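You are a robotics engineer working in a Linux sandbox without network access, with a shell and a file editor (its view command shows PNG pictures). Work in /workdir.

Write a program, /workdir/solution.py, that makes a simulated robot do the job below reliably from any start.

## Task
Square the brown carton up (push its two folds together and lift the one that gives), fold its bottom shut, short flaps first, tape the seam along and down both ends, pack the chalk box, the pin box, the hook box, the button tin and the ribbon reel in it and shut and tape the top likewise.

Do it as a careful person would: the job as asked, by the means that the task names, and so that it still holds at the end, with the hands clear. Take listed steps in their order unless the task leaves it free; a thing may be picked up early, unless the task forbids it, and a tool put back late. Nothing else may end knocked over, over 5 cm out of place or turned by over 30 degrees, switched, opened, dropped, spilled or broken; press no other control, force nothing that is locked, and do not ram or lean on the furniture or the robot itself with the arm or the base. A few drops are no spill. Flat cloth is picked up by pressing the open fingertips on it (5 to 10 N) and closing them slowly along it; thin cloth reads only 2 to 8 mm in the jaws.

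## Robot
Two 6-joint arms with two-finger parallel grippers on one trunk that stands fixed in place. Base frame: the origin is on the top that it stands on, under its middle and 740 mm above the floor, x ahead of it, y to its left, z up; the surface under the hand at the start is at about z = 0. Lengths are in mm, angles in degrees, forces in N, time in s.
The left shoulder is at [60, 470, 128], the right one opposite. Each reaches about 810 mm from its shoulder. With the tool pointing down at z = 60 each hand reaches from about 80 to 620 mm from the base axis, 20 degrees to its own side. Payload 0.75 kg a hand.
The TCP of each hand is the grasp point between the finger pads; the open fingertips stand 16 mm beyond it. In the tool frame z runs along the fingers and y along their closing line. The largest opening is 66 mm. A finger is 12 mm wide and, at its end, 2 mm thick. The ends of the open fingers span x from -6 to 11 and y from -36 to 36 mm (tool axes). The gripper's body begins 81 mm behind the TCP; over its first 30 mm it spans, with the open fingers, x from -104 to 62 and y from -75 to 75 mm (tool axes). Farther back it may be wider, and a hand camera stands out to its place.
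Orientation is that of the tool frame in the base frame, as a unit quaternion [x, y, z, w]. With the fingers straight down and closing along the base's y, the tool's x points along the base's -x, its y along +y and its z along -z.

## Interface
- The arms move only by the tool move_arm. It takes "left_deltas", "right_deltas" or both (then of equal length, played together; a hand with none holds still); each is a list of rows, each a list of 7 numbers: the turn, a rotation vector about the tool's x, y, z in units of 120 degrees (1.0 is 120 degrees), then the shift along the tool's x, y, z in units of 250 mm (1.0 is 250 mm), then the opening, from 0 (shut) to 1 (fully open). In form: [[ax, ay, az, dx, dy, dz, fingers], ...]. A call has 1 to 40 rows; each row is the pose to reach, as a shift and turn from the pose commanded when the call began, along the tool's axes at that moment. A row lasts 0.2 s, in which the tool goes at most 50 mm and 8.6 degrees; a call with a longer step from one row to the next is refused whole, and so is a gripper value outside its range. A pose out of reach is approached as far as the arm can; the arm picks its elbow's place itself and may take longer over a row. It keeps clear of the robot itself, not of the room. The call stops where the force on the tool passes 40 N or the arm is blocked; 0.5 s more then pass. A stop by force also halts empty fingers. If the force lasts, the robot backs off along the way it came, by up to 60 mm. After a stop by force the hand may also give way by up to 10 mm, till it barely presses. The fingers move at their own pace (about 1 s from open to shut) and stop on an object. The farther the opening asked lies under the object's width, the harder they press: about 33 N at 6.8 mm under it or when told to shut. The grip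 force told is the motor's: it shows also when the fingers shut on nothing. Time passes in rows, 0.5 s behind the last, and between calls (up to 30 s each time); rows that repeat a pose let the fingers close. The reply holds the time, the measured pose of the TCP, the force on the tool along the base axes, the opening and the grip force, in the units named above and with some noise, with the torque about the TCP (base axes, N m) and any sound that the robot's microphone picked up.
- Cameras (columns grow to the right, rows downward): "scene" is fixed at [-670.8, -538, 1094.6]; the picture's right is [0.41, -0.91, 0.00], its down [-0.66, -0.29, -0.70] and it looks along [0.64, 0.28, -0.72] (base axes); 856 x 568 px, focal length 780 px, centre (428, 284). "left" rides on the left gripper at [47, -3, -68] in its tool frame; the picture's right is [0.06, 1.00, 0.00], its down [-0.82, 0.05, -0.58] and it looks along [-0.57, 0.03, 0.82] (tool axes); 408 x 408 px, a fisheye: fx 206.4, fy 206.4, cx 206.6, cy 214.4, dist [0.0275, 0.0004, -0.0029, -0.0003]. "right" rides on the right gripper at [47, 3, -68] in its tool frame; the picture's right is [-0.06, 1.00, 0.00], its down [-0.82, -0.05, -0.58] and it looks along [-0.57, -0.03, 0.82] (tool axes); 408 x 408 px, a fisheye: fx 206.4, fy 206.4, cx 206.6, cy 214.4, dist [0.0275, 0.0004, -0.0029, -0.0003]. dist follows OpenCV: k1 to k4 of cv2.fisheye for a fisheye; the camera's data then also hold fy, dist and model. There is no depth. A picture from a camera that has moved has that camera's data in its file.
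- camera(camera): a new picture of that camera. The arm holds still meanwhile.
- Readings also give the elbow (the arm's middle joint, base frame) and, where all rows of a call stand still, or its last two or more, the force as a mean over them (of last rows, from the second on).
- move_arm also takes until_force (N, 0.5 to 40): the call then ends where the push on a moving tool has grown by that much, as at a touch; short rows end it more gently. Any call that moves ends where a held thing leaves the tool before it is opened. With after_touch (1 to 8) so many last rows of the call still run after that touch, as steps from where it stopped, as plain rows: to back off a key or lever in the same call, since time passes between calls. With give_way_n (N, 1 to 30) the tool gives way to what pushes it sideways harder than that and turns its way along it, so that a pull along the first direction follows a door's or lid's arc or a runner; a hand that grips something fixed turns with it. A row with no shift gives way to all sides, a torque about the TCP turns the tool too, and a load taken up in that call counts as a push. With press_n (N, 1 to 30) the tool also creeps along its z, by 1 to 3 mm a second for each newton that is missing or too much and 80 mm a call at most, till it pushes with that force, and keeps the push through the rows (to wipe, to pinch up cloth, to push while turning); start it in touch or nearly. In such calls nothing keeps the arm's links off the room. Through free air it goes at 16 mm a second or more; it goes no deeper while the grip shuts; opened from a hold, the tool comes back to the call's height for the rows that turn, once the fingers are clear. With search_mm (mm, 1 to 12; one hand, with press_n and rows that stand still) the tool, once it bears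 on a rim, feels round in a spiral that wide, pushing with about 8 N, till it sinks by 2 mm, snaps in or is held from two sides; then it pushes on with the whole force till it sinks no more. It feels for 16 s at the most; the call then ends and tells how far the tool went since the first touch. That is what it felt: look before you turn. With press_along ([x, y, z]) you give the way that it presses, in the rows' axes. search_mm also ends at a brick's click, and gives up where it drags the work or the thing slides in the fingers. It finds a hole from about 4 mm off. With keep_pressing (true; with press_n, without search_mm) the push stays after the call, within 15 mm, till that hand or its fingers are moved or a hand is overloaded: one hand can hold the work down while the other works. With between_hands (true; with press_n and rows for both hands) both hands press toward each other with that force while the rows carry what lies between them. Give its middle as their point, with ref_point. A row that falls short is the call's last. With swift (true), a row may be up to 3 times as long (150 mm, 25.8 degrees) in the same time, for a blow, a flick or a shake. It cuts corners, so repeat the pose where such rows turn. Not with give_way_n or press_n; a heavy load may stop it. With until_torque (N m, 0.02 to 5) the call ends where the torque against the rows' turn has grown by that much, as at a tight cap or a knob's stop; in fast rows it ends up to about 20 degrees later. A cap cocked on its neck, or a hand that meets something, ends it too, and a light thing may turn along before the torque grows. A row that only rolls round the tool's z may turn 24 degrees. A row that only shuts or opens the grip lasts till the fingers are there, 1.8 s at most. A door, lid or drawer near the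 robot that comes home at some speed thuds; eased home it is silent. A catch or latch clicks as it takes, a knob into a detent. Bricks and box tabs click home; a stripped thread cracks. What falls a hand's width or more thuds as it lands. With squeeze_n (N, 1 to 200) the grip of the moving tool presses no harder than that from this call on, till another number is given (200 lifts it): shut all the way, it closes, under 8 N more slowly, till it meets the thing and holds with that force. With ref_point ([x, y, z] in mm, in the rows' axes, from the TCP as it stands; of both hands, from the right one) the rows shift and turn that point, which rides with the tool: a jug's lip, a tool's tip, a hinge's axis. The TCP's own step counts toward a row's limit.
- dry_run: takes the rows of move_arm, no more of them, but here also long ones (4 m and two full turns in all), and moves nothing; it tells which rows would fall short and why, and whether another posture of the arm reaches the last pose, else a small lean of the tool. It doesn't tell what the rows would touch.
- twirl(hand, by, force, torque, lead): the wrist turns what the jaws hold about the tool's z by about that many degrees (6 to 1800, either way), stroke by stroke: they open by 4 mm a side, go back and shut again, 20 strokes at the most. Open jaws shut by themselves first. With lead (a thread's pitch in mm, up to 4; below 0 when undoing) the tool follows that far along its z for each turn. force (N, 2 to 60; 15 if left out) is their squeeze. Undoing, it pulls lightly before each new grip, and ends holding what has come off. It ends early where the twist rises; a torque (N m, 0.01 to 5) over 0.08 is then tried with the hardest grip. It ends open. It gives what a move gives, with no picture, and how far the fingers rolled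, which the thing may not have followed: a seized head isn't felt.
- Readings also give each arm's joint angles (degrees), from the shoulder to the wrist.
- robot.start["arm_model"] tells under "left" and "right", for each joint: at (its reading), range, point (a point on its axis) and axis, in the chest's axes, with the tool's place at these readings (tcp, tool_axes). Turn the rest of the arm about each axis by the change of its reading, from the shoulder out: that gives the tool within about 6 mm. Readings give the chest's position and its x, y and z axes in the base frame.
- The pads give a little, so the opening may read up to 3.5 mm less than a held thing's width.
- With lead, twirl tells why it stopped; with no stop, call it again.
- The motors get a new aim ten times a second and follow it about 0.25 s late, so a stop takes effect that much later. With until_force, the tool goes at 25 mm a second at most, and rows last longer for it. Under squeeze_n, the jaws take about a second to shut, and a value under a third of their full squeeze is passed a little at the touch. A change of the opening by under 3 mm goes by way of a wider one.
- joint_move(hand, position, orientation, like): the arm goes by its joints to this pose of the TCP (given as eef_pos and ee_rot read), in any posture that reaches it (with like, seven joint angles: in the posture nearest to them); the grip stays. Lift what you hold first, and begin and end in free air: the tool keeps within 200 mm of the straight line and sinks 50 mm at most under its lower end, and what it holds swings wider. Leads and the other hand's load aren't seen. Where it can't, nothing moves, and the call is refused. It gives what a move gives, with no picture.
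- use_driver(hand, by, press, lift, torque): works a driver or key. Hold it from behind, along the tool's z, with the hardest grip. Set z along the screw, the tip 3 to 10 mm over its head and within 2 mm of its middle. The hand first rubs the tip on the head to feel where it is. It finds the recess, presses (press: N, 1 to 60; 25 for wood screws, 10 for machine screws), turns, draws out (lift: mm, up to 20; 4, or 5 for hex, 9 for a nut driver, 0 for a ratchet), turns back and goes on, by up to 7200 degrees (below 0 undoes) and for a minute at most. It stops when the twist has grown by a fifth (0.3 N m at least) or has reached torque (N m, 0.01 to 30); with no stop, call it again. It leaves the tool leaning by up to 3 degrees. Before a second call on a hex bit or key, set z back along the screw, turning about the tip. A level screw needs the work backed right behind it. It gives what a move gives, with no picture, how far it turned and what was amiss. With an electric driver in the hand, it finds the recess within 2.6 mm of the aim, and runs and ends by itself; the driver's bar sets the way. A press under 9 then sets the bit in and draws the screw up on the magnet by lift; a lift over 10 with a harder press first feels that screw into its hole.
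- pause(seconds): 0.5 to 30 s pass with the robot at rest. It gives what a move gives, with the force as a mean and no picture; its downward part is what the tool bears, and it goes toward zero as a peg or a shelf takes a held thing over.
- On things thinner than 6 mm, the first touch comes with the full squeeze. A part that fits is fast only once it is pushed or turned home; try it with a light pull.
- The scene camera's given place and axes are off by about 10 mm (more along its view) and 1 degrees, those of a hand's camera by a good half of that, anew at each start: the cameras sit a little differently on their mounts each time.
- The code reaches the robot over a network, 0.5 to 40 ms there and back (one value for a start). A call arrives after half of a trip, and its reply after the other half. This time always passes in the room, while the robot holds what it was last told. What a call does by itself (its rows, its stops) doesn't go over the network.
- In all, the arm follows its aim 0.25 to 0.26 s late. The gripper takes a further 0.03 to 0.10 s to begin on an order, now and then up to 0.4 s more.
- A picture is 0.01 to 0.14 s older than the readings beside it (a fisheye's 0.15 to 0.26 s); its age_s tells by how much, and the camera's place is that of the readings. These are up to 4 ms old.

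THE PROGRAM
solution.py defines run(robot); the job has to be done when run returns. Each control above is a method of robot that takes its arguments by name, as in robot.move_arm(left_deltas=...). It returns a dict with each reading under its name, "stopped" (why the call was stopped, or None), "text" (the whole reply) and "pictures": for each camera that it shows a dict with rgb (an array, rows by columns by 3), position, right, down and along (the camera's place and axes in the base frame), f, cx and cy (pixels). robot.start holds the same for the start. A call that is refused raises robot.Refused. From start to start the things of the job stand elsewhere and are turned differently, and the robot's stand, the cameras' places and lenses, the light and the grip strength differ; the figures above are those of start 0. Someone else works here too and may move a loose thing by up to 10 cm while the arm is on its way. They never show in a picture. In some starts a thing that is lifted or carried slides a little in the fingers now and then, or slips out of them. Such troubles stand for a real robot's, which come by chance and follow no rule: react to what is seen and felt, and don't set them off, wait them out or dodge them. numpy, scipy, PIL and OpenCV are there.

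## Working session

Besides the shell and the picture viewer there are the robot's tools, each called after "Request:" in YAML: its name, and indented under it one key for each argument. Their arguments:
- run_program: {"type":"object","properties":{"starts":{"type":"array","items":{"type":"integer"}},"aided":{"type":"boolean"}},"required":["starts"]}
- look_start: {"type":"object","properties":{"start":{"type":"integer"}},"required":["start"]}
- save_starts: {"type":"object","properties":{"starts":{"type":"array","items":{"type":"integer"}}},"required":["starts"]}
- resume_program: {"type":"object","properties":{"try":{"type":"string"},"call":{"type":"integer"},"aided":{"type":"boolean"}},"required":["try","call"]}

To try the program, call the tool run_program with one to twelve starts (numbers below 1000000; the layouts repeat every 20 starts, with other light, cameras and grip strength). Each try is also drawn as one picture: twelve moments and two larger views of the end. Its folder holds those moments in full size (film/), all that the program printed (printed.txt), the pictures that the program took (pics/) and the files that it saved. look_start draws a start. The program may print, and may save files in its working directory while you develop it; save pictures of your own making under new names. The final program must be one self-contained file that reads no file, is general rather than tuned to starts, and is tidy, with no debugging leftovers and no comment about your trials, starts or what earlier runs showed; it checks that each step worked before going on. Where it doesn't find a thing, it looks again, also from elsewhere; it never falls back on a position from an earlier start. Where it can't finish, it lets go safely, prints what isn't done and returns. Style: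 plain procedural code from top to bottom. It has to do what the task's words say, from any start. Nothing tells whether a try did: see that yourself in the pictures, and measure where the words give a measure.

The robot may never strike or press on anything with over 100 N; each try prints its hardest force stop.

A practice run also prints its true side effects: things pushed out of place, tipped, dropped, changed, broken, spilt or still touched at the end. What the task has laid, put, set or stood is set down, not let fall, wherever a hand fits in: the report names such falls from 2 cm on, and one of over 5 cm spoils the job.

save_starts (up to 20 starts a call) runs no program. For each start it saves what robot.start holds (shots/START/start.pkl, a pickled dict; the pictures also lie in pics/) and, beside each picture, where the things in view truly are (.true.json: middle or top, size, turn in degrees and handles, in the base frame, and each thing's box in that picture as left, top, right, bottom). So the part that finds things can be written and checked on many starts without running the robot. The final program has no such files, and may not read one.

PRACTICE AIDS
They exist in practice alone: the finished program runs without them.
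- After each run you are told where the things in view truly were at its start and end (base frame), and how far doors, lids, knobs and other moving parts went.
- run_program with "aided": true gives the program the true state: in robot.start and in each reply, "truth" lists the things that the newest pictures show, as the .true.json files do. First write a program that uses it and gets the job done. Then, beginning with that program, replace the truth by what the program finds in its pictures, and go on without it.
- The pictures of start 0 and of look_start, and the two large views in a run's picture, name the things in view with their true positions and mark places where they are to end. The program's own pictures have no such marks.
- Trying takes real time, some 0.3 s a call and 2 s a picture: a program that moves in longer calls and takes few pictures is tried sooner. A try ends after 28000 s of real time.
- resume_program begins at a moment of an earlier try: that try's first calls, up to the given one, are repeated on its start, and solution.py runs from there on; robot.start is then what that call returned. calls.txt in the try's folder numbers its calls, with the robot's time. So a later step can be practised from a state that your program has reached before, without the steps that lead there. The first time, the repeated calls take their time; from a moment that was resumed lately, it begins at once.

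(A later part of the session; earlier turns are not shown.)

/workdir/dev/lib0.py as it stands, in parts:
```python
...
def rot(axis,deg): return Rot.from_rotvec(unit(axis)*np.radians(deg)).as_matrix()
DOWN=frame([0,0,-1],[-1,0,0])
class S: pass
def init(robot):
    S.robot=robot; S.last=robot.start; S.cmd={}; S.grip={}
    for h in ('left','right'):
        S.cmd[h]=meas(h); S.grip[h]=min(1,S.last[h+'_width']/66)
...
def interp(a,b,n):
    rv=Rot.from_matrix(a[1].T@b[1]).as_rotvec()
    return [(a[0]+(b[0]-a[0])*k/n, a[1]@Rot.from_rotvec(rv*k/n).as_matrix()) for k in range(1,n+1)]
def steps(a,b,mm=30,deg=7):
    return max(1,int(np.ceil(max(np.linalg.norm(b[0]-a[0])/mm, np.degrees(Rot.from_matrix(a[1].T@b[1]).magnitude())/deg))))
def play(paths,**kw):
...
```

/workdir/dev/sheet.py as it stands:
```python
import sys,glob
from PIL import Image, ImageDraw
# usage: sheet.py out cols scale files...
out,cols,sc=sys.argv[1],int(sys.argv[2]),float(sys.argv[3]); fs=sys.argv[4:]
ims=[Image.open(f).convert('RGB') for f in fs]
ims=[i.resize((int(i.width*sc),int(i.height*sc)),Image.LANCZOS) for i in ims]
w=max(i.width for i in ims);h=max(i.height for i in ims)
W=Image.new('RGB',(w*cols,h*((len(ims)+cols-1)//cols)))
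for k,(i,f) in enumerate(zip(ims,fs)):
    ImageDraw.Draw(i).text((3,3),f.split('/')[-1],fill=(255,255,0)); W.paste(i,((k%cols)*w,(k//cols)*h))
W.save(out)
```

Request:
run_program:
  starts: [0]

```text
start 0: the program ran to its end; ended at 24 s after 19 calls; force stops 0; side effects: none; picture: runs/004_start0/film.png
truly, at the start (base frame, mm): chalk box middle [176.0, -107.0, 26.0], turned 96.0 degrees; brown carton inside top [117.0, -301.0, 79.0], turned -89.0 degrees; pin box middle [241.0, 87.0, 23.0], turned 104.0 degrees; hook box middle [258.0, -11.0, 25.0], turned 100.0 degrees; button tin middle [143.0, 76.0, 26.0], turned 100.0 degrees; ribbon reel middle [157.0, -15.0, 26.0], turned 90.0 degrees; brown carton back top flap middle [244.0, -448.0, 11.0], turned to 0.0 degrees (shut 90.0, open 0.0); brown carton back wall middle [160.0, -450.0, 11.0], turned to 178.0 degrees (shut 90.0, open 0.0); carton leaflet middle [502.0, -362.0, 133.0], turned -103.0 degrees; purple shorts middle [465.0, 284.0, 22.0]; brown carton front top flap middle [240.0, -298.0, 2.0], turned to 0.0 degrees (shut 90.0, open 0.0); red tape gun middle [179.0, -627.0, 29.0], turned 2.0 degrees; brown carton left top flap middle [236.0, -263.0, 8.0], turned to 0.0 degrees (shut 90.0, open 0.0); brown carton back bottom flap middle [76.0, -452.0, 11.0], turned to 0.0 degrees (shut 90.0, open 0.0); brown carton left wall middle [156.0, -265.0, 8.0], turned to 2.0 degrees (shut 90.0, open 0.0); brown carton front bottom flap middle [73.0, -302.0, 2.0], turned to 0.0 degrees (shut 90.0, open 0.0)
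truly, at the end (base frame, mm): chalk box middle [176.0, -107.0, 26.0], turned 96.0 degrees; brown carton inside top [117.0, -301.0, 79.0], turned -89.0 degrees; pin box middle [241.0, 87.0, 23.0], turned 104.0 degrees; hook box middle [258.0, -11.0, 25.0], turned 100.0 degrees; button tin middle [143.0, 76.0, 26.0], turned 100.0 degrees; ribbon reel middle [157.0, -15.0, 26.0], turned 90.0 degrees; red tape gun middle [179.0, -627.0, 29.0], turned 2.0 degrees; brown carton right top flap middle [241.0, -483.0, 4.0], turned to -0.0 degrees (shut 90.0, open 0.0); brown carton back top flap middle [244.0, -448.0, 11.0], turned to 0.0 degrees (shut 90.0, open 0.0); brown carton back wall middle [160.0, -450.0, 11.0], turned to 178.0 degrees (shut 90.0, open 0.0); purple shorts middle [465.0, 284.0, 22.0]; brown carton back bottom flap middle [76.0, -452.0, 11.0], turned to 0.0 degrees (shut 90.0, open 0.0); carton leaflet middle [502.0, -362.0, 133.0], turned -103.0 degrees; orange t-shirt middle [643.0, -694.0, 29.0]; brown carton front top flap middle [240.0, -298.0, 2.0], turned to 0.0 degrees (shut 90.0, open 0.0); brown carton left top flap middle [236.0, -263.0, 8.0], turned to 0.0 degrees (shut 90.0, open 0.0)
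truly, parts that move: brown carton back top flap turns from 90 (shut) to 0 (open) degrees: 0 at the start, 0 to 0 on the way, 0 at the end; brown carton back wall turns from 90 (shut) to 0 (open) degrees: 178 at the start, 178 to 178 on the way, 178 at the end; brown carton front top flap turns from 90 (shut) to 0 (open) degrees: 0 at the start, 0 to 0 on the way, 0 at the end; brown carton left top flap turns from 90 (shut) to 0 (open) degrees: 0 at the start, 0 to 0 on the way, 0 at the end; brown carton back bottom flap turns from 90 (shut) to 0 (open) degrees: 0 at the start, 0 to 0 on the way, 0 at the end; brown carton left wall turns from 90 (shut) to 0 (open) degrees: 2 at the start, 2 to 2 on the way, 2 at the end; brown carton front bottom flap turns from 90 (shut) to 0 (open) degrees: 0 at the start, 0 to 0 on the way, 0 at the end; brown carton right top flap turns from 90 (shut) to 0 (open) degrees: -0 at the start, -0 to -0 on the way, -0 at the end
 right t 3.7 cmd [ 375. -655.   80.] err [-4.4  2.5 -2.8] rot [0.7 0.6 0. ] F [-3.7, 2.2, -0.8] w 66.1 q [-30.6, 7.5, 0.0, 110.5, 0.3, 63.0, -30.8]
 right t 4.9 cmd [ 380. -660.   60.] err [-1.1  3.2 -0.7] rot [ 0.5  0.  -0.2] F [-2.8, 0.9, 0.0] w 66.1 q [-26.0, 21.4, 0.0, 96.0, -8.2, 81.1, -23.3]
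 right t 10.5 cmd [ 310. -580.   45.] err [ 2.9 -0.4  2.9] rot [ 0.3 -0.6 -0.4] F [0.5, -0.9, 1.3] w 66.1 q [-9.8, -5.9, 0.0, 136.8, -26.3, 48.3, -81.8]
 right t 19.0 cmd [ 310. -720.   45.] err [-0.9  3.8  0.1] rot [ 0.5  0.1 -0.1] F [-2.5, 2.7, 0.0] w 66.1 q [-51.7, 18.2, 0.0, 104.6, 13.0, 74.0, 32.8]
 right t 23.1 cmd [ 300. -650.  110.] err [ 2.2  0.  -2.4] rot [1.  0.4 0.1] F [1.8, -2.0, -0.5] w 66.1 q [-37.0, -5.2, 0.0, 119.8, 0.6, 66.3, 132.6]
 right t 24.3 cmd [ 300. -650.   90.] err [-1.1  2.3 -0.2] rot [ 0.7 -0.4  0. ] F [-2.8, 0.5, -0.7] w 66.1 q [-30.5, 6.0, 0.0, 112.3, -9.4, 79.2, 142.5]
```

```bash
cd /workdir; python3 dev/sheet.py dev/a.png 3 1.5 $(ls runs/004_start0/pics/*right.png | tail -6)
```

```text
(no output)
```

View /workdir/dev/a.png

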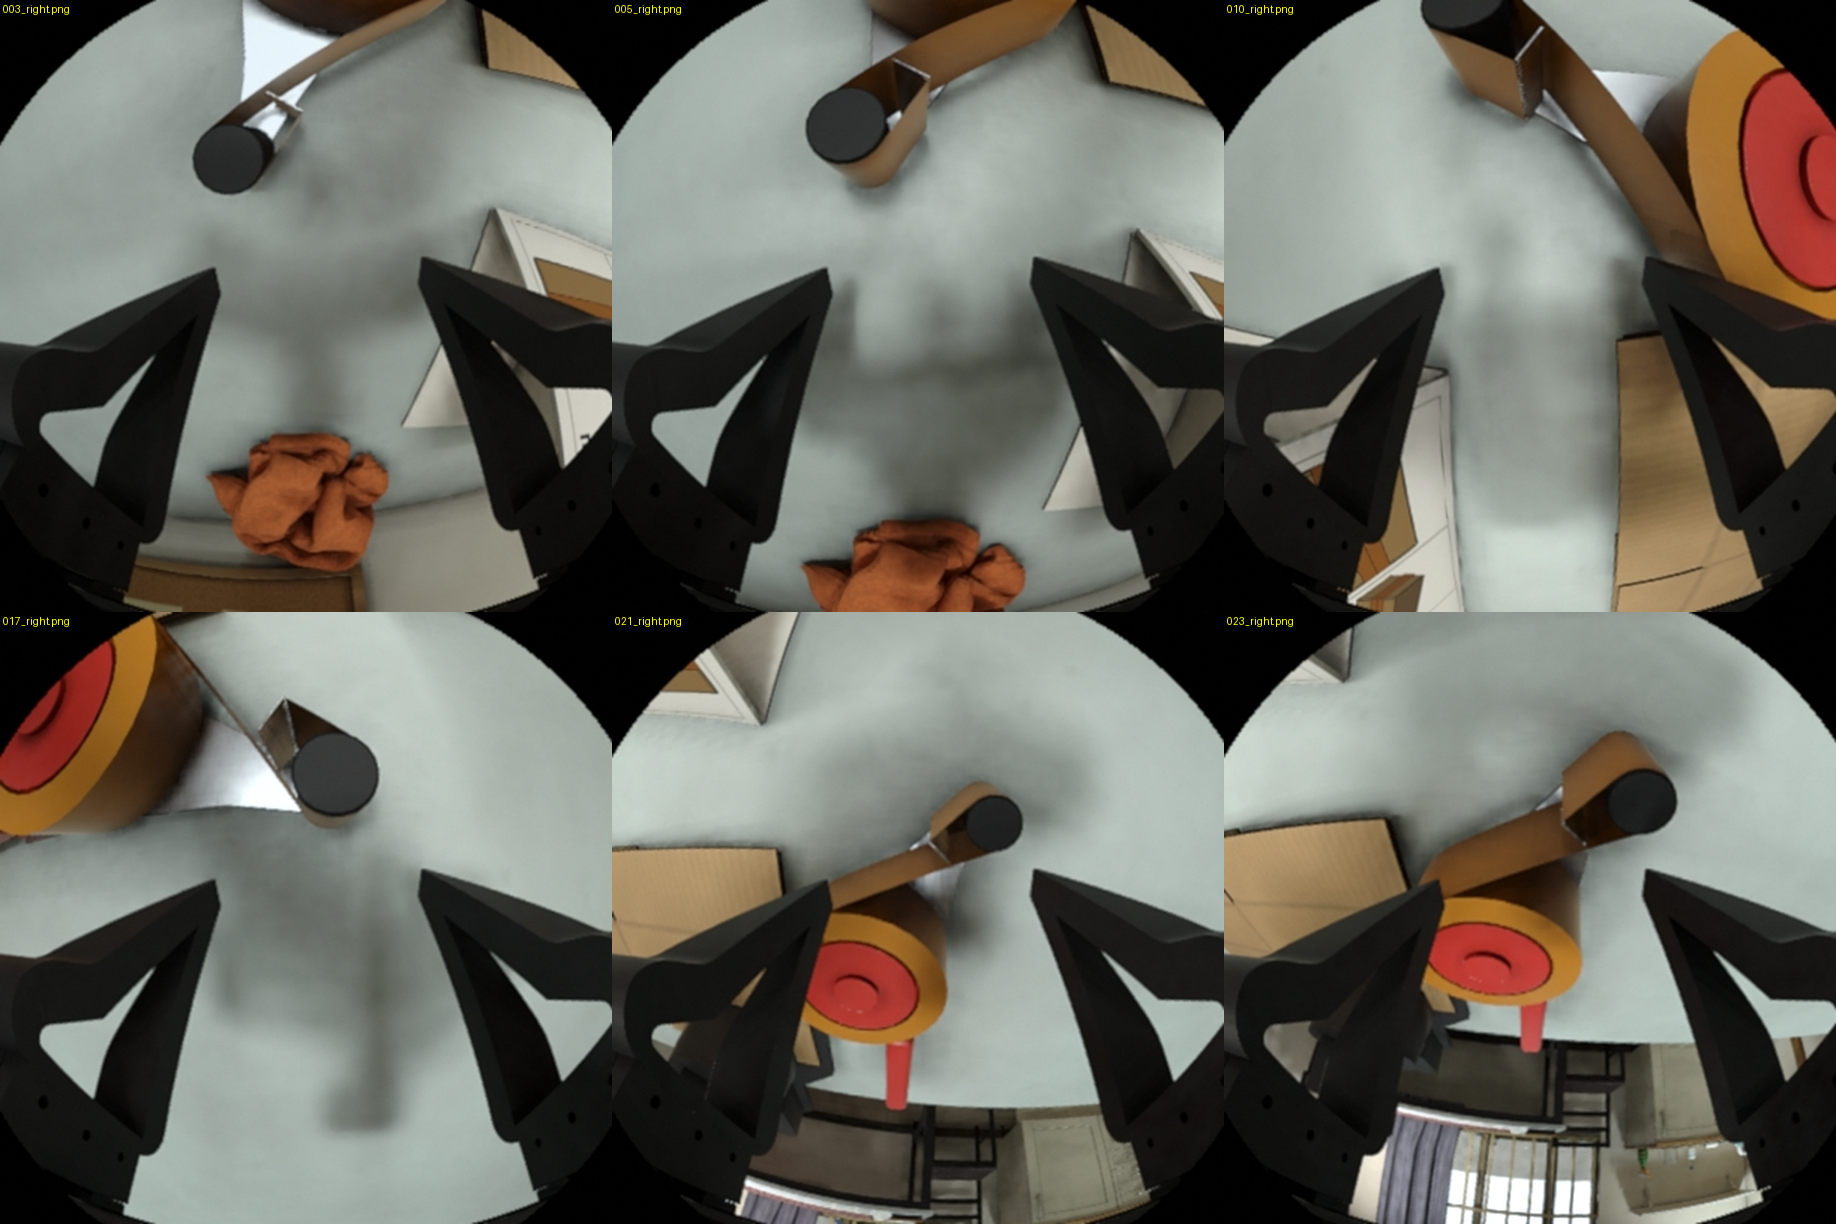

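View /workdir/runs/004_start0/film.png

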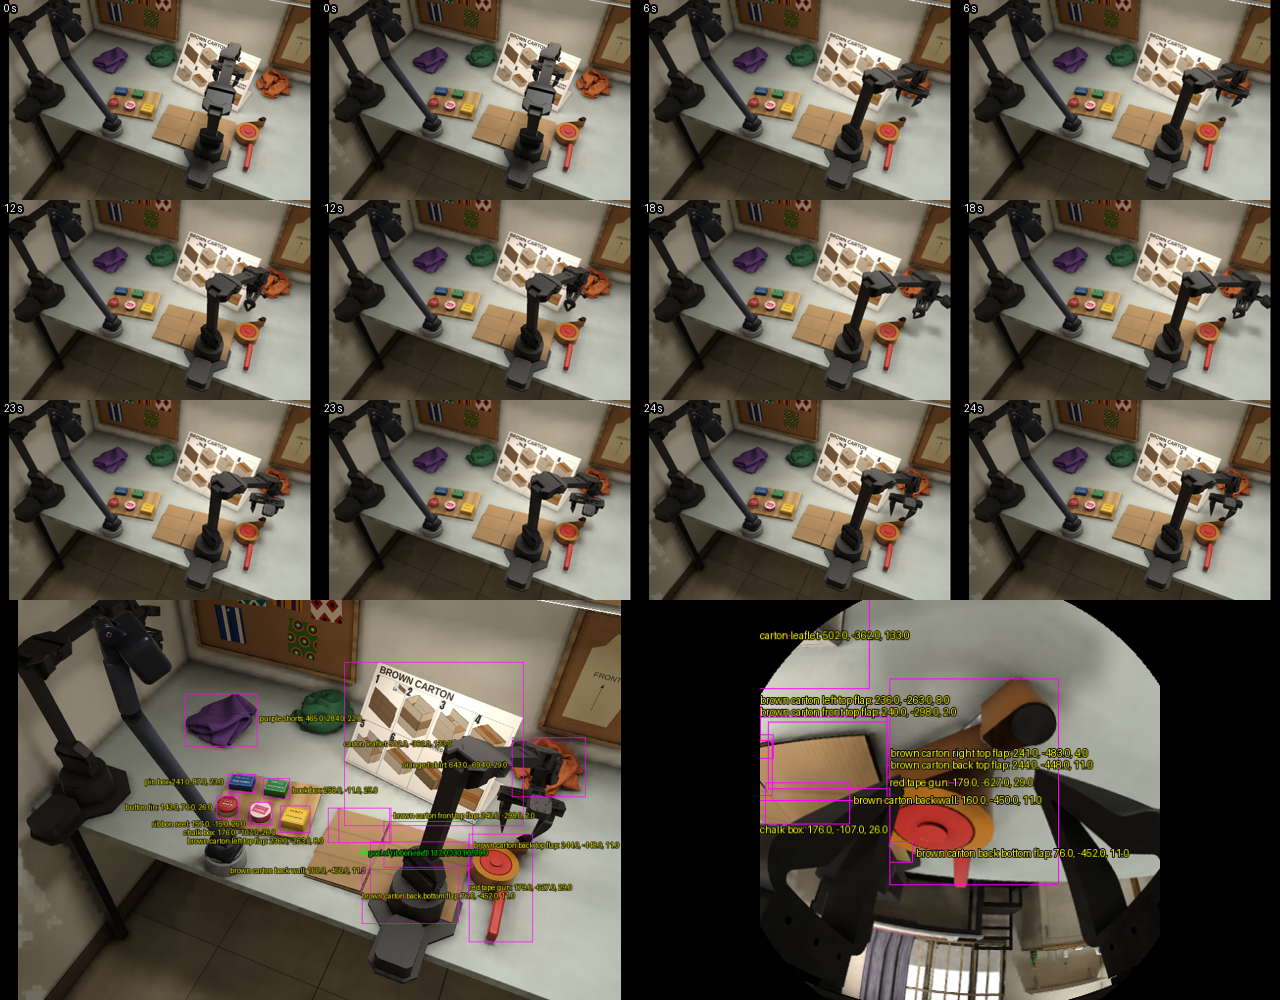

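```bash
cd /workdir; cat > dev/e3.py <<'E'
LOG=[]
def snap(c):
    r=S.robot.camera(camera=c)
    LOG.append(dict(cam=c,pic=r['pictures'][c],truth=r.get('truth'),read={k:v for k,v in S.last.items() if k not in('pictures','truth','text')}))
def both(a,b):
    n=max(steps(S.cmd['left'],a,45,8),steps(S.cmd['right'],b,45,8))
    play({'left':interp(S.cmd['left'],a,n)+[a]*2,'right':interp(S.cmd['right'],b,n)+[b]*2})
def run(robot):
    init(robot)
    L=(np.array([250,100,300.]),rot([0,0,1],-45)@DOWN)
    both(L,(np.array([260,-360,330.]),DOWN)); snap('left'); snap('right')
    both(L,(np.array([200,-640,300.]),rot([0,0,1],-30)@DOWN)); snap('right'); snap('scene')
    pickle.dump(LOG,open('log.pkl','wb'))
E
cat dev/lib0.py dev/e3.py > solution.py
```

```text
(no output)
```

Request:
run_program:
  starts: [1,4,7,8,9,10,11,12,13,14,16,18]
  aided: true

```text
start 1: the program ran to its end; ended at 5 s after 6 calls; force stops 0; side effects: none; picture: runs/005_start1/film.png
truly, at the start (base frame, mm): chalk box middle [370.0, -11.0, 26.0], turned 166.0 degrees; brown carton inside top [103.0, -241.0, 79.0], turned -78.0 degrees; pin box middle [211.0, 118.0, 23.0], turned 173.0 degrees; hook box middle [309.0, 100.0, 25.0], turned 169.0 degrees; button tin middle [187.0, 23.0, 26.0], turned 170.0 degrees; ribbon reel middle [277.0, 4.0, 26.0], turned 160.0 degrees; carton leaflet middle [473.0, -330.0, 133.0], turned -87.0 degrees; brown carton back top flap middle [255.0, -363.0, 11.0], turned to 0.0 degrees (shut 90.0, open 0.0); brown carton back wall middle [173.0, -380.0, 11.0], turned to 178.0 degrees (shut 90.0, open 0.0); brown carton front top flap middle [224.0, -216.0, 2.0], turned to 0.0 degrees (shut 90.0, open 0.0); brown carton left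 top flap middle [213.0, -182.0, 8.0], turned to 0.0 degrees (shut 90.0, open 0.0); purple shorts middle [464.0, 284.0, 22.0]; brown carton left wall middle [135.0, -199.0, 8.0], turned to 2.0 degrees (shut 90.0, open 0.0); brown carton back bottom flap middle [91.0, -397.0, 11.0], turned to 0.0 degrees (shut 90.0, open 0.0); brown carton front bottom flap middle [60.0, -251.0, 2.0], turned to 0.0 degrees (shut 90.0, open 0.0); brown carton left bottom flap middle [57.0, -215.0, 8.0], turned to 0.0 degrees (shut 90.0, open 0.0)
truly, at the end (base frame, mm): brown carton middle [142.0, -233.0, 2.0], turned -78.0 degrees; chalk box middle [370.0, -11.0, 26.0], turned 166.0 degrees; brown carton inside top [103.0, -241.0, 79.0], turned -78.0 degrees; pin box middle [211.0, 118.0, 23.0], turned 173.0 degrees; hook box middle [309.0, 100.0, 25.0], turned 169.0 degrees; button tin middle [187.0, 23.0, 26.0], turned 170.0 degrees; ribbon reel middle [277.0, 4.0, 26.0], turned 160.0 degrees; red tape gun middle [178.0, -641.0, 29.0], turned -10.0 degrees; trimmings board middle [288.0, 53.0, 6.0], turned 170.0 degrees; brown carton right wall middle [180.0, -414.0, 4.0], turned to 2.0 degrees (shut 90.0, open 0.0); brown carton right top flap middle [259.0, -398.0, 4.0], turned to -0.0 degrees (shut 90.0, open 0.0); brown carton back wall middle [173.0, -380.0, 11.0], turned to 178.0 degrees (shut 90.0, open 0.0); brown carton back bottom flap middle [91.0, -397.0, 11.0], turned to 0.0 degrees (shut 90.0, open 0.0); brown carton left top flap middle [213.0, -182.0, 8.0], turned to 0.0 degrees (shut 90.0, open 0.0); purple shorts middle [464.0, 284.0, 22.0]; brown carton back top flap middle [255.0, -363.0, 11.0], turned to 0.0 degrees (shut 90.0, open 0.0)
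truly, parts that move: brown carton back top flap turns from 90 (shut) to 0 (open) degrees: 0 at the start, 0 to 0 on the way, 0 at the end; brown carton back wall turns from 90 (shut) to 0 (open) degrees: 178 at the start, 178 to 178 on the way, 178 at the end; brown carton front top flap turns from 90 (shut) to 0 (open) degrees: 0 at the start, 0 to 0 on the way, 0 at the end; brown carton left top flap turns from 90 (shut) to 0 (open) degrees: 0 at the start, 0 to 0 on the way, 0 at the end; brown carton left wall turns from 90 (shut) to 0 (open) degrees: 2 at the start, 2 to 2 on the way, 2 at the end; brown carton back bottom flap turns from 90 (shut) to 0 (open) degrees: 0 at the start, 0 to 0 on the way, 0 at the end; brown carton front bottom flap turns from 90 (shut) to 0 (open) degrees: 0 at the start, 0 to 0 on the way, 0 at the end; brown carton left bottom flap turns from 90 (shut) to 0 (open) degrees: 0 at the start, 0 to 0 on the way, 0 at the end

start 4: the program ran to its end; ended at 5 s after 6 calls; force stops 0; side effects: none; picture: runs/005_start4/film.png
truly, at the start (base frame, mm): brown carton middle [188.0, -310.0, 2.0], turned -82.0 degrees; chalk box middle [166.0, 21.0, 26.0], turned 76.0 degrees; brown carton inside top [149.0, -316.0, 79.0], turned -82.0 degrees; pin box middle [294.0, 182.0, 23.0], turned 84.0 degrees; hook box middle [277.0, 83.0, 25.0], turned 80.0 degrees; button tin middle [198.0, 204.0, 26.0], turned 80.0 degrees; ribbon reel middle [181.0, 114.0, 26.0], turned 70.0 degrees; trimmings board middle [229.0, 104.0, 6.0], turned 80.0 degrees; carton leaflet middle [482.0, -365.0, 133.0], turned -86.0 degrees; brown carton front top flap middle [271.0, -298.0, 2.0], turned to 0.0 degrees (shut 90.0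, open 0.0); brown carton back top flap middle [293.0, -446.0, 11.0], turned to 0.0 degrees (shut 90.0, open 0.0); brown carton left top flap middle [262.0, -264.0, 8.0], turned to 0.0 degrees (shut 90.0, open 0.0); brown carton back wall middle [210.0, -458.0, 11.0], turned to 178.0 degrees (shut 90.0, open 0.0); brown carton left wall middle [183.0, -275.0, 8.0], turned to 2.0 degrees (shut 90.0, open 0.0); brown carton front bottom flap middle [105.0, -322.0, 2.0], turned to 0.0 degrees (shut 90.0, open 0.0); brown carton back bottom flap middle [127.0, -470.0, 11.0], turned to 0.0 degrees (shut 90.0, open 0.0)
truly, at the end (base frame, mm): brown carton middle [188.0, -310.0, 2.0], turned -82.0 degrees; chalk box middle [166.0, 21.0, 26.0], turned 76.0 degrees; brown carton inside top [149.0, -316.0, 79.0], turned -82.0 degrees; pin box middle [294.0, 182.0, 23.0], turned 84.0 degrees; hook box middle [277.0, 83.0, 25.0], turned 80.0 degrees; button tin middle [198.0, 204.0, 26.0], turned 80.0 degrees; ribbon reel middle [181.0, 114.0, 26.0], turned 70.0 degrees; red tape gun middle [153.0, -637.0, 29.0], turned -17.0 degrees; trimmings board middle [229.0, 104.0, 6.0], turned 80.0 degrees; brown carton back wall middle [210.0, -458.0, 11.0], turned to 178.0 degrees (shut 90.0, open 0.0); brown carton back bottom flap middle [127.0, -470.0, 11.0], turned to 0.0 degrees (shut 90.0, open 0.0); brown carton back top flap middle [293.0, -446.0, 11.0], turned to 0.0 degrees (shut 90.0, open 0.0); purple shorts middle [464.0, 284.0, 22.0]; brown carton front bottom flap middle [105.0, -322.0, 2.0], turned to 0.0 degrees (shut 90.0, open 0.0); carton leaflet middle [482.0, -365.0, 133.0], turned -86.0 degrees
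truly, parts that move: brown carton front top flap turns from 90 (shut) to 0 (open) degrees: 0 at the start, 0 to 0 on the way, 0 at the end; brown carton back top flap turns from 90 (shut) to 0 (open) degrees: 0 at the start, 0 to 0 on the way, 0 at the end; brown carton left top flap turns from 90 (shut) to 0 (open) degrees: 0 at the start, 0 to 0 on the way, 0 at the end; brown carton back wall turns from 90 (shut) to 0 (open) degrees: 178 at the start, 178 to 178 on the way, 178 at the end; brown carton left wall turns from 90 (shut) to 0 (open) degrees: 2 at the start, 2 to 2 on the way, 2 at the end; brown carton front bottom flap turns from 90 (shut) to 0 (open) degrees: 0 at the start, 0 to 0 on the way, 0 at the end; brown carton back bottom flap turns from 90 (shut) to 0 (open) degrees: 0 at the start, 0 to 0 on the way, 0 at the end

start 7: the program ran to its end; ended at 5 s after 6 calls; force stops 0; side effects: none; picture: runs/005_start7/film.png
truly, at the start (base frame, mm): brown carton middle [68.0, -226.0, 2.0], turned -111.0 degrees; chalk box middle [256.0, 164.0, 26.0], turned -105.0 degrees; brown carton inside top [31.0, -212.0, 79.0], turned -111.0 degrees; pin box middle [125.0, 6.0, 23.0], turned -98.0 degrees; hook box middle [144.0, 104.0, 25.0], turned -102.0 degrees; button tin middle [220.0, -18.0, 26.0], turned -101.0 degrees; ribbon reel middle [240.0, 72.0, 26.0], turned -111.0 degrees; carton leaflet middle [402.0, -312.0, 133.0], turned -85.0 degrees; trimmings board middle [191.0, 83.0, 6.0], turned -101.0 degrees; brown carton left top flap middle [156.0, -221.0, 8.0], turned to 0.0 degrees (shut 90.0, open 0.0); brown carton left wall middle [81.0, -193.0, 8.0], turned to 2.0 degrees (shut 90.0, open 0.0); brown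 carton front top flap middle [147.0, -255.0, 2.0], turned to 0.0 degrees (shut 90.0, open 0.0); green t-shirt middle [583.0, 54.0, 29.0]; brown carton left bottom flap middle [6.0, -165.0, 8.0], turned to 0.0 degrees (shut 90.0, open 0.0); brown carton back top flap middle [94.0, -395.0, 11.0], turned to 0.0 degrees (shut 90.0, open 0.0); brown carton front bottom flap middle [-10.0, -196.0, 2.0], turned to 0.0 degrees (shut 90.0, open 0.0)
truly, at the end (base frame, mm): brown carton middle [68.0, -226.0, 2.0], turned -111.0 degrees; chalk box middle [256.0, 164.0, 26.0], turned -105.0 degrees; brown carton inside top [31.0, -212.0, 79.0], turned -111.0 degrees; pin box middle [125.0, 6.0, 23.0], turned -98.0 degrees; hook box middle [144.0, 104.0, 25.0], turned -102.0 degrees; button tin middle [220.0, -18.0, 26.0], turned -101.0 degrees; ribbon reel middle [240.0, 72.0, 26.0], turned -111.0 degrees; red tape gun middle [93.0, -637.0, 29.0], turned 3.0 degrees; trimmings board middle [191.0, 83.0, 6.0], turned -101.0 degrees; brown carton back top flap middle [94.0, -395.0, 11.0], turned to 0.0 degrees (shut 90.0, open 0.0); purple shorts middle [414.0, 334.0, 22.0]; brown carton back wall middle [16.0, -366.0, 11.0], turned to 178.0 degrees (shut 90.0, open 0.0); carton leaflet middle [402.0, -312.0, 133.0], turned -85.0 degrees; green t-shirt middle [583.0, 54.0, 29.0]; brown carton left top flap middle [156.0, -221.0, 8.0], turned to 0.0 degrees (shut 90.0, open 0.0); brown carton left wall middle [81.0, -193.0, 8.0], turned to 2.0 degrees (shut 90.0, open 0.0)
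truly, parts that move: brown carton left top flap turns from 90 (shut) to 0 (open) degrees: 0 at the start, 0 to 0 on the way, 0 at the end; brown carton left wall turns from 90 (shut) to 0 (open) degrees: 2 at the start, 2 to 2 on the way, 2 at the end; brown carton front top flap turns from 90 (shut) to 0 (open) degrees: 0 at the start, 0 to 0 on the way, 0 at the end; brown carton left bottom flap turns from 90 (shut) to 0 (open) degrees: 0 at the start, 0 to 0 on the way, 0 at the end; brown carton back top flap turns from 90 (shut) to 0 (open) degrees: 0 at the start, 0 to 0 on the way, 0 at the end; brown carton front bottom flap turns from 90 (shut) to 0 (open) degrees: 0 at the start, 0 to 0 on the way, 0 at the end; brown carton back wall turns from 90 (shut) to 0 (open) degrees: 178 at the start, 178 to 178 on the way, 178 at the end

start 8: the program ran to its end; ended at 5 s after 6 calls; force stops 0; side effects: none; picture: runs/005_start8/film.png
truly, at the start (base frame, mm): brown carton middle [122.0, -228.0, 2.0], turned -78.0 degrees; chalk box middle [219.0, 229.0, 26.0], turned -90.0 degrees; brown carton inside top [83.0, -236.0, 79.0], turned -78.0 degrees; pin box middle [134.0, 42.0, 23.0], turned -83.0 degrees; hook box middle [127.0, 142.0, 25.0], turned -87.0 degrees; button tin middle [232.0, 43.0, 26.0], turned -86.0 degrees; ribbon reel middle [228.0, 135.0, 26.0], turned -96.0 degrees; trimmings board middle [178.0, 134.0, 6.0], turned -86.0 degrees; carton leaflet middle [477.0, -279.0, 133.0], turned -109.0 degrees; brown carton left top flap middle [193.0, -177.0, 8.0], turned to 0.0 degrees (shut 90.0, open 0.0); brown carton front top flap middle [204.0, -211.0, 2.0], turned to 0.0 degrees (shut 90.0, open 0.0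); brown carton back top flap middle [234.0, -358.0, 11.0], turned to 0.0 degrees (shut 90.0, open 0.0); brown carton left wall middle [115.0, -194.0, 8.0], turned to 2.0 degrees (shut 90.0, open 0.0); brown carton back wall middle [152.0, -375.0, 11.0], turned to 178.0 degrees (shut 90.0, open 0.0); brown carton left bottom flap middle [36.0, -210.0, 8.0], turned to 0.0 degrees (shut 90.0, open 0.0); green t-shirt middle [633.0, 54.0, 29.0]
truly, at the end (base frame, mm): brown carton middle [122.0, -228.0, 2.0], turned -78.0 degrees; chalk box middle [219.0, 229.0, 26.0], turned -90.0 degrees; brown carton inside top [83.0, -236.0, 79.0], turned -78.0 degrees; pin box middle [134.0, 42.0, 23.0], turned -83.0 degrees; hook box middle [127.0, 142.0, 25.0], turned -87.0 degrees; button tin middle [232.0, 43.0, 26.0], turned -86.0 degrees; ribbon reel middle [228.0, 135.0, 26.0], turned -96.0 degrees; red tape gun middle [144.0, -619.0, 29.0], turned 8.0 degrees; trimmings board middle [178.0, 134.0, 6.0], turned -86.0 degrees; brown carton right wall middle [160.0, -409.0, 4.0], turned to 2.0 degrees (shut 90.0, open 0.0); brown carton right top flap middle [238.0, -393.0, 4.0], turned to -0.0 degrees (shut 90.0, open 0.0); brown carton back wall middle [152.0, -375.0, 11.0], turned to 178.0 degrees (shut 90.0, open 0.0); brown carton left top flap middle [193.0, -177.0, 8.0], turned to 0.0 degrees (shut 90.0, open 0.0); brown carton back bottom flap middle [70.0, -392.0, 11.0], turned to 0.0 degrees (shut 90.0, open 0.0); brown carton back top flap middle [234.0, -358.0, 11.0], turned to 0.0 degrees (shut 90.0, open 0.0); purple shorts middle [464.0, 334.0, 22.0]
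truly, parts that move: brown carton left top flap turns from 90 (shut) to 0 (open) degrees: 0 at the start, 0 to 0 on the way, 0 at the end; brown carton front top flap turns from 90 (shut) to 0 (open) degrees: 0 at the start, 0 to 0 on the way, 0 at the end; brown carton back top flap turns from 90 (shut) to 0 (open) degrees: 0 at the start, 0 to 0 on the way, 0 at the end; brown carton left wall turns from 90 (shut) to 0 (open) degrees: 2 at the start, 2 to 2 on the way, 2 at the end; brown carton back wall turns from 90 (shut) to 0 (open) degrees: 178 at the start, 178 to 178 on the way, 178 at the end; brown carton left bottom flap turns from 90 (shut) to 0 (open) degrees: 0 at the start, 0 to 0 on the way, 0 at the end; brown carton back bottom flap turns from 90 (shut) to 0 (open) degrees: 0 at the start, 0 to 0 on the way, 0 at the end; brown carton right wall turns from 90 (shut) to 0 (open) degrees: 2 at the start, 2 to 2 on the way, 2 at the end

start 9: the program ran to its end; ended at 5 s after 6 calls; force stops 0; side effects: none; picture: runs/005_start9/film.png
truly, at the start (base frame, mm): brown carton middle [139.0, -283.0, 2.0], turned -84.0 degrees; chalk box middle [246.0, 290.0, 26.0], turned -115.0 degrees; brown carton inside top [99.0, -287.0, 79.0], turned -84.0 degrees; pin box middle [89.0, 158.0, 23.0], turned -108.0 degrees; hook box middle [126.0, 251.0, 25.0], turned -112.0 degrees; button tin middle [178.0, 117.0, 26.0], turned -111.0 degrees; ribbon reel middle [214.0, 202.0, 26.0], turned -121.0 degrees; carton leaflet middle [420.0, -295.0, 133.0], turned -90.0 degrees; green t-shirt middle [583.0, 54.0, 29.0]; brown carton left top flap middle [215.0, -241.0, 8.0], turned to 0.0 degrees (shut 90.0, open 0.0); brown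 carton front top flap middle [222.0, -275.0, 2.0], turned to 0.0 degrees (shut 90.0, open 0.0); trimmings board middle [168.0, 222.0, 6.0], turned -111.0 degrees; brown carton back top flap middle [237.0, -424.0, 11.0], turned to 0.0 degrees (shut 90.0, open 0.0); purple shorts middle [415.0, 334.0, 22.0]; brown carton left wall middle [135.0, -249.0, 8.0], turned to 2.0 degrees (shut 90.0, open 0.0); brown carton back wall middle [154.0, -433.0, 11.0], turned to 178.0 degrees (shut 90.0, open 0.0)
truly, at the end (base frame, mm): brown carton middle [139.0, -283.0, 2.0], turned -84.0 degrees; chalk box middle [246.0, 290.0, 26.0], turned -115.0 degrees; brown carton inside top [99.0, -287.0, 79.0], turned -84.0 degrees; pin box middle [89.0, 158.0, 23.0], turned -108.0 degrees; hook box middle [126.0, 251.0, 25.0], turned -112.0 degrees; button tin middle [178.0, 117.0, 26.0], turned -111.0 degrees; ribbon reel middle [214.0, 202.0, 26.0], turned -121.0 degrees; red tape gun middle [110.0, -635.0, 29.0], turned 0.0 degrees; trimmings board middle [168.0, 222.0, 6.0], turned -111.0 degrees; brown carton back wall middle [154.0, -433.0, 11.0], turned to 178.0 degrees (shut 90.0, open 0.0); brown carton back top flap middle [237.0, -424.0, 11.0], turned to 0.0 degrees (shut 90.0, open 0.0); brown carton back bottom flap middle [70.0, -441.0, 11.0], turned to 0.0 degrees (shut 90.0, open 0.0); purple shorts middle [415.0, 334.0, 22.0]; green t-shirt middle [583.0, 54.0, 29.0]; brown carton left top flap middle [215.0, -241.0, 8.0], turned to 0.0 degrees (shut 90.0, open 0.0)
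truly, parts that move: brown carton left top flap turns from 90 (shut) to 0 (open) degrees: 0 at the start, 0 to 0 on the way, 0 at the end; brown carton front top flap turns from 90 (shut) to 0 (open) degrees: 0 at the start, 0 to 0 on the way, 0 at the end; brown carton back top flap turns from 90 (shut) to 0 (open) degrees: 0 at the start, 0 to 0 on the way, 0 at the end; brown carton left wall turns from 90 (shut) to 0 (open) degrees: 2 at the start, 2 to 2 on the way, 2 at the end; brown carton back wall turns from 90 (shut) to 0 (open) degrees: 178 at the start, 178 to 178 on the way, 178 at the end; brown carton back bottom flap turns from 90 (shut) to 0 (open) degrees: 0 at the start, 0 to 0 on the way, 0 at the end; brown carton front bottom flap turns from 90 (shut) to 0 (open) degrees: 0 at the start, 0 to 0 on the way, 0 at the end

start 10: the program ran to its end; ended at 6 s after 6 calls; force stops 0; side effects: none; picture: runs/005_start10/film.png
truly, at the start (base frame, mm): brown carton middle [204.0, -327.0, 2.0], turned -112.0 degrees; chalk box middle [300.0, -51.0, 26.0], turned 168.0 degrees; brown carton inside top [167.0, -312.0, 79.0], turned -112.0 degrees; pin box middle [137.0, 73.0, 23.0], turned 175.0 degrees; hook box middle [235.0, 58.0, 25.0], turned 171.0 degrees; button tin middle [116.0, -23.0, 26.0], turned 171.0 degrees; ribbon reel middle [206.0, -39.0, 26.0], turned 161.0 degrees; purple shorts middle [464.0, 284.0, 22.0]; carton leaflet middle [475.0, -375.0, 133.0], turned -85.0 degrees; brown carton left top flap middle [291.0, -324.0, 8.0], turned to 0.0 degrees (shut 90.0, open 0.0); brown carton front top flap middle [281.0, -358.0, 2.0], turned to 0.0 degrees (shut 90.0, open 0.0); brown carton left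 wall middle [217.0, -294.0, 8.0], turned to 2.0 degrees (shut 90.0, open 0.0); brown carton back top flap middle [225.0, -497.0, 11.0], turned to 0.0 degrees (shut 90.0, open 0.0); brown carton back wall middle [147.0, -466.0, 11.0], turned to 178.0 degrees (shut 90.0, open 0.0); brown carton left bottom flap middle [143.0, -264.0, 8.0], turned to 0.0 degrees (shut 90.0, open 0.0); brown carton front bottom flap middle [126.0, -296.0, 2.0], turned to 0.0 degrees (shut 90.0, open 0.0)
truly, at the end (base frame, mm): brown carton middle [204.0, -327.0, 2.0], turned -112.0 degrees; chalk box middle [300.0, -51.0, 26.0], turned 168.0 degrees; brown carton inside top [167.0, -312.0, 79.0], turned -112.0 degrees; pin box middle [137.0, 73.0, 23.0], turned 175.0 degrees; hook box middle [235.0, 58.0, 25.0], turned 171.0 degrees; button tin middle [116.0, -23.0, 26.0], turned 171.0 degrees; ribbon reel middle [206.0, -39.0, 26.0], turned 161.0 degrees; red tape gun middle [153.0, -687.0, 29.0], turned 21.0 degrees; trimmings board middle [216.0, 10.0, 6.0], turned 171.0 degrees; brown carton back top flap middle [225.0, -497.0, 11.0], turned to 0.0 degrees (shut 90.0, open 0.0); brown carton back wall middle [147.0, -466.0, 11.0], turned to 178.0 degrees (shut 90.0, open 0.0); brown carton back bottom flap middle [70.0, -435.0, 11.0], turned to 0.0 degrees (shut 90.0, open 0.0); purple shorts middle [464.0, 284.0, 22.0]; brown carton front top flap middle [281.0, -358.0, 2.0], turned to 0.0 degrees (shut 90.0, open 0.0); carton leaflet middle [475.0, -375.0, 133.0], turned -85.0 degrees; brown carton left top flap middle [291.0, -324.0, 8.0], turned to 0.0 degrees (shut 90.0, open 0.0)
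truly, parts that move: brown carton left top flap turns from 90 (shut) to 0 (open) degrees: 0 at the start, 0 to 0 on the way, 0 at the end; brown carton front top flap turns from 90 (shut) to 0 (open) degrees: 0 at the start, 0 to 0 on the way, 0 at the end; brown carton left wall turns from 90 (shut) to 0 (open) degrees: 2 at the start, 2 to 2 on the way, 2 at the end; brown carton back top flap turns from 90 (shut) to 0 (open) degrees: 0 at the start, 0 to 0 on the way, 0 at the end; brown carton back wall turns from 90 (shut) to 0 (open) degrees: 178 at the start, 178 to 178 on the way, 178 at the end; brown carton left bottom flap turns from 90 (shut) to 0 (open) degrees: 0 at the start, 0 to 0 on the way, 0 at the end; brown carton front bottom flap turns from 90 (shut) to 0 (open) degrees: 0 at the start, 0 to 0 on the way, 0 at the end; brown carton back bottom flap turns from 90 (shut) to 0 (open) degrees: 0 at the start, 0 to 0 on the way, 0 at the end

start 11: the program ran to its end; ended at 5 s after 6 calls; force stops 0; side effects: none; picture: runs/005_start11/film.png
truly, at the start (base frame, mm): brown carton middle [138.0, -253.0, 2.0], turned -92.0 degrees; chalk box middle [188.0, 60.0, 26.0], turned 87.0 degrees; brown carton inside top [99.0, -251.0, 79.0], turned -92.0 degrees; pin box middle [282.0, 242.0, 23.0], turned 95.0 degrees; hook box middle [284.0, 142.0, 25.0], turned 91.0 degrees; button tin middle [184.0, 246.0, 26.0], turned 91.0 degrees; ribbon reel middle [184.0, 154.0, 26.0], turned 81.0 degrees; carton leaflet middle [470.0, -345.0, 133.0], turned -90.0 degrees; trimmings board middle [234.0, 153.0, 6.0], turned 91.0 degrees; brown carton front top flap middle [222.0, -256.0, 2.0], turned to 0.0 degrees (shut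 90.0, open 0.0); brown carton left top flap middle [220.0, -221.0, 8.0], turned to 0.0 degrees (shut 90.0, open 0.0); brown carton back top flap middle [216.0, -406.0, 11.0], turned to 0.0 degrees (shut 90.0, open 0.0); brown carton left wall middle [140.0, -217.0, 8.0], turned to 2.0 degrees (shut 90.0, open 0.0); brown carton back wall middle [132.0, -402.0, 11.0], turned to 178.0 degrees (shut 90.0, open 0.0); green t-shirt middle [633.0, 4.0, 29.0]; purple shorts middle [465.0, 284.0, 22.0]
truly, at the end (base frame, mm): brown carton middle [138.0, -253.0, 2.0], turned -92.0 degrees; chalk box middle [188.0, 60.0, 26.0], turned 87.0 degrees; brown carton inside top [99.0, -251.0, 79.0], turned -92.0 degrees; pin box middle [282.0, 242.0, 23.0], turned 95.0 degrees; hook box middle [284.0, 142.0, 25.0], turned 91.0 degrees; button tin middle [184.0, 246.0, 26.0], turned 91.0 degrees; ribbon reel middle [184.0, 154.0, 26.0], turned 81.0 degrees; red tape gun middle [160.0, -685.0, 29.0], turned 0.0 degrees; trimmings board middle [234.0, 153.0, 6.0], turned 91.0 degrees; brown carton right top flap middle [210.0, -441.0, 4.0], turned to -0.0 degrees (shut 90.0, open 0.0); brown carton back top flap middle [216.0, -406.0, 11.0], turned to 0.0 degrees (shut 90.0, open 0.0); brown carton back wall middle [132.0, -402.0, 11.0], turned to 178.0 degrees (shut 90.0, open 0.0); purple shorts middle [465.0, 284.0, 22.0]; brown carton back bottom flap middle [48.0, -399.0, 11.0], turned to 0.0 degrees (shut 90.0, open 0.0); brown carton left top flap middle [220.0, -221.0, 8.0], turned to 0.0 degrees (shut 90.0, open 0.0); brown carton left wall middle [140.0, -217.0, 8.0], turned to 2.0 degrees (shut 90.0, open 0.0)
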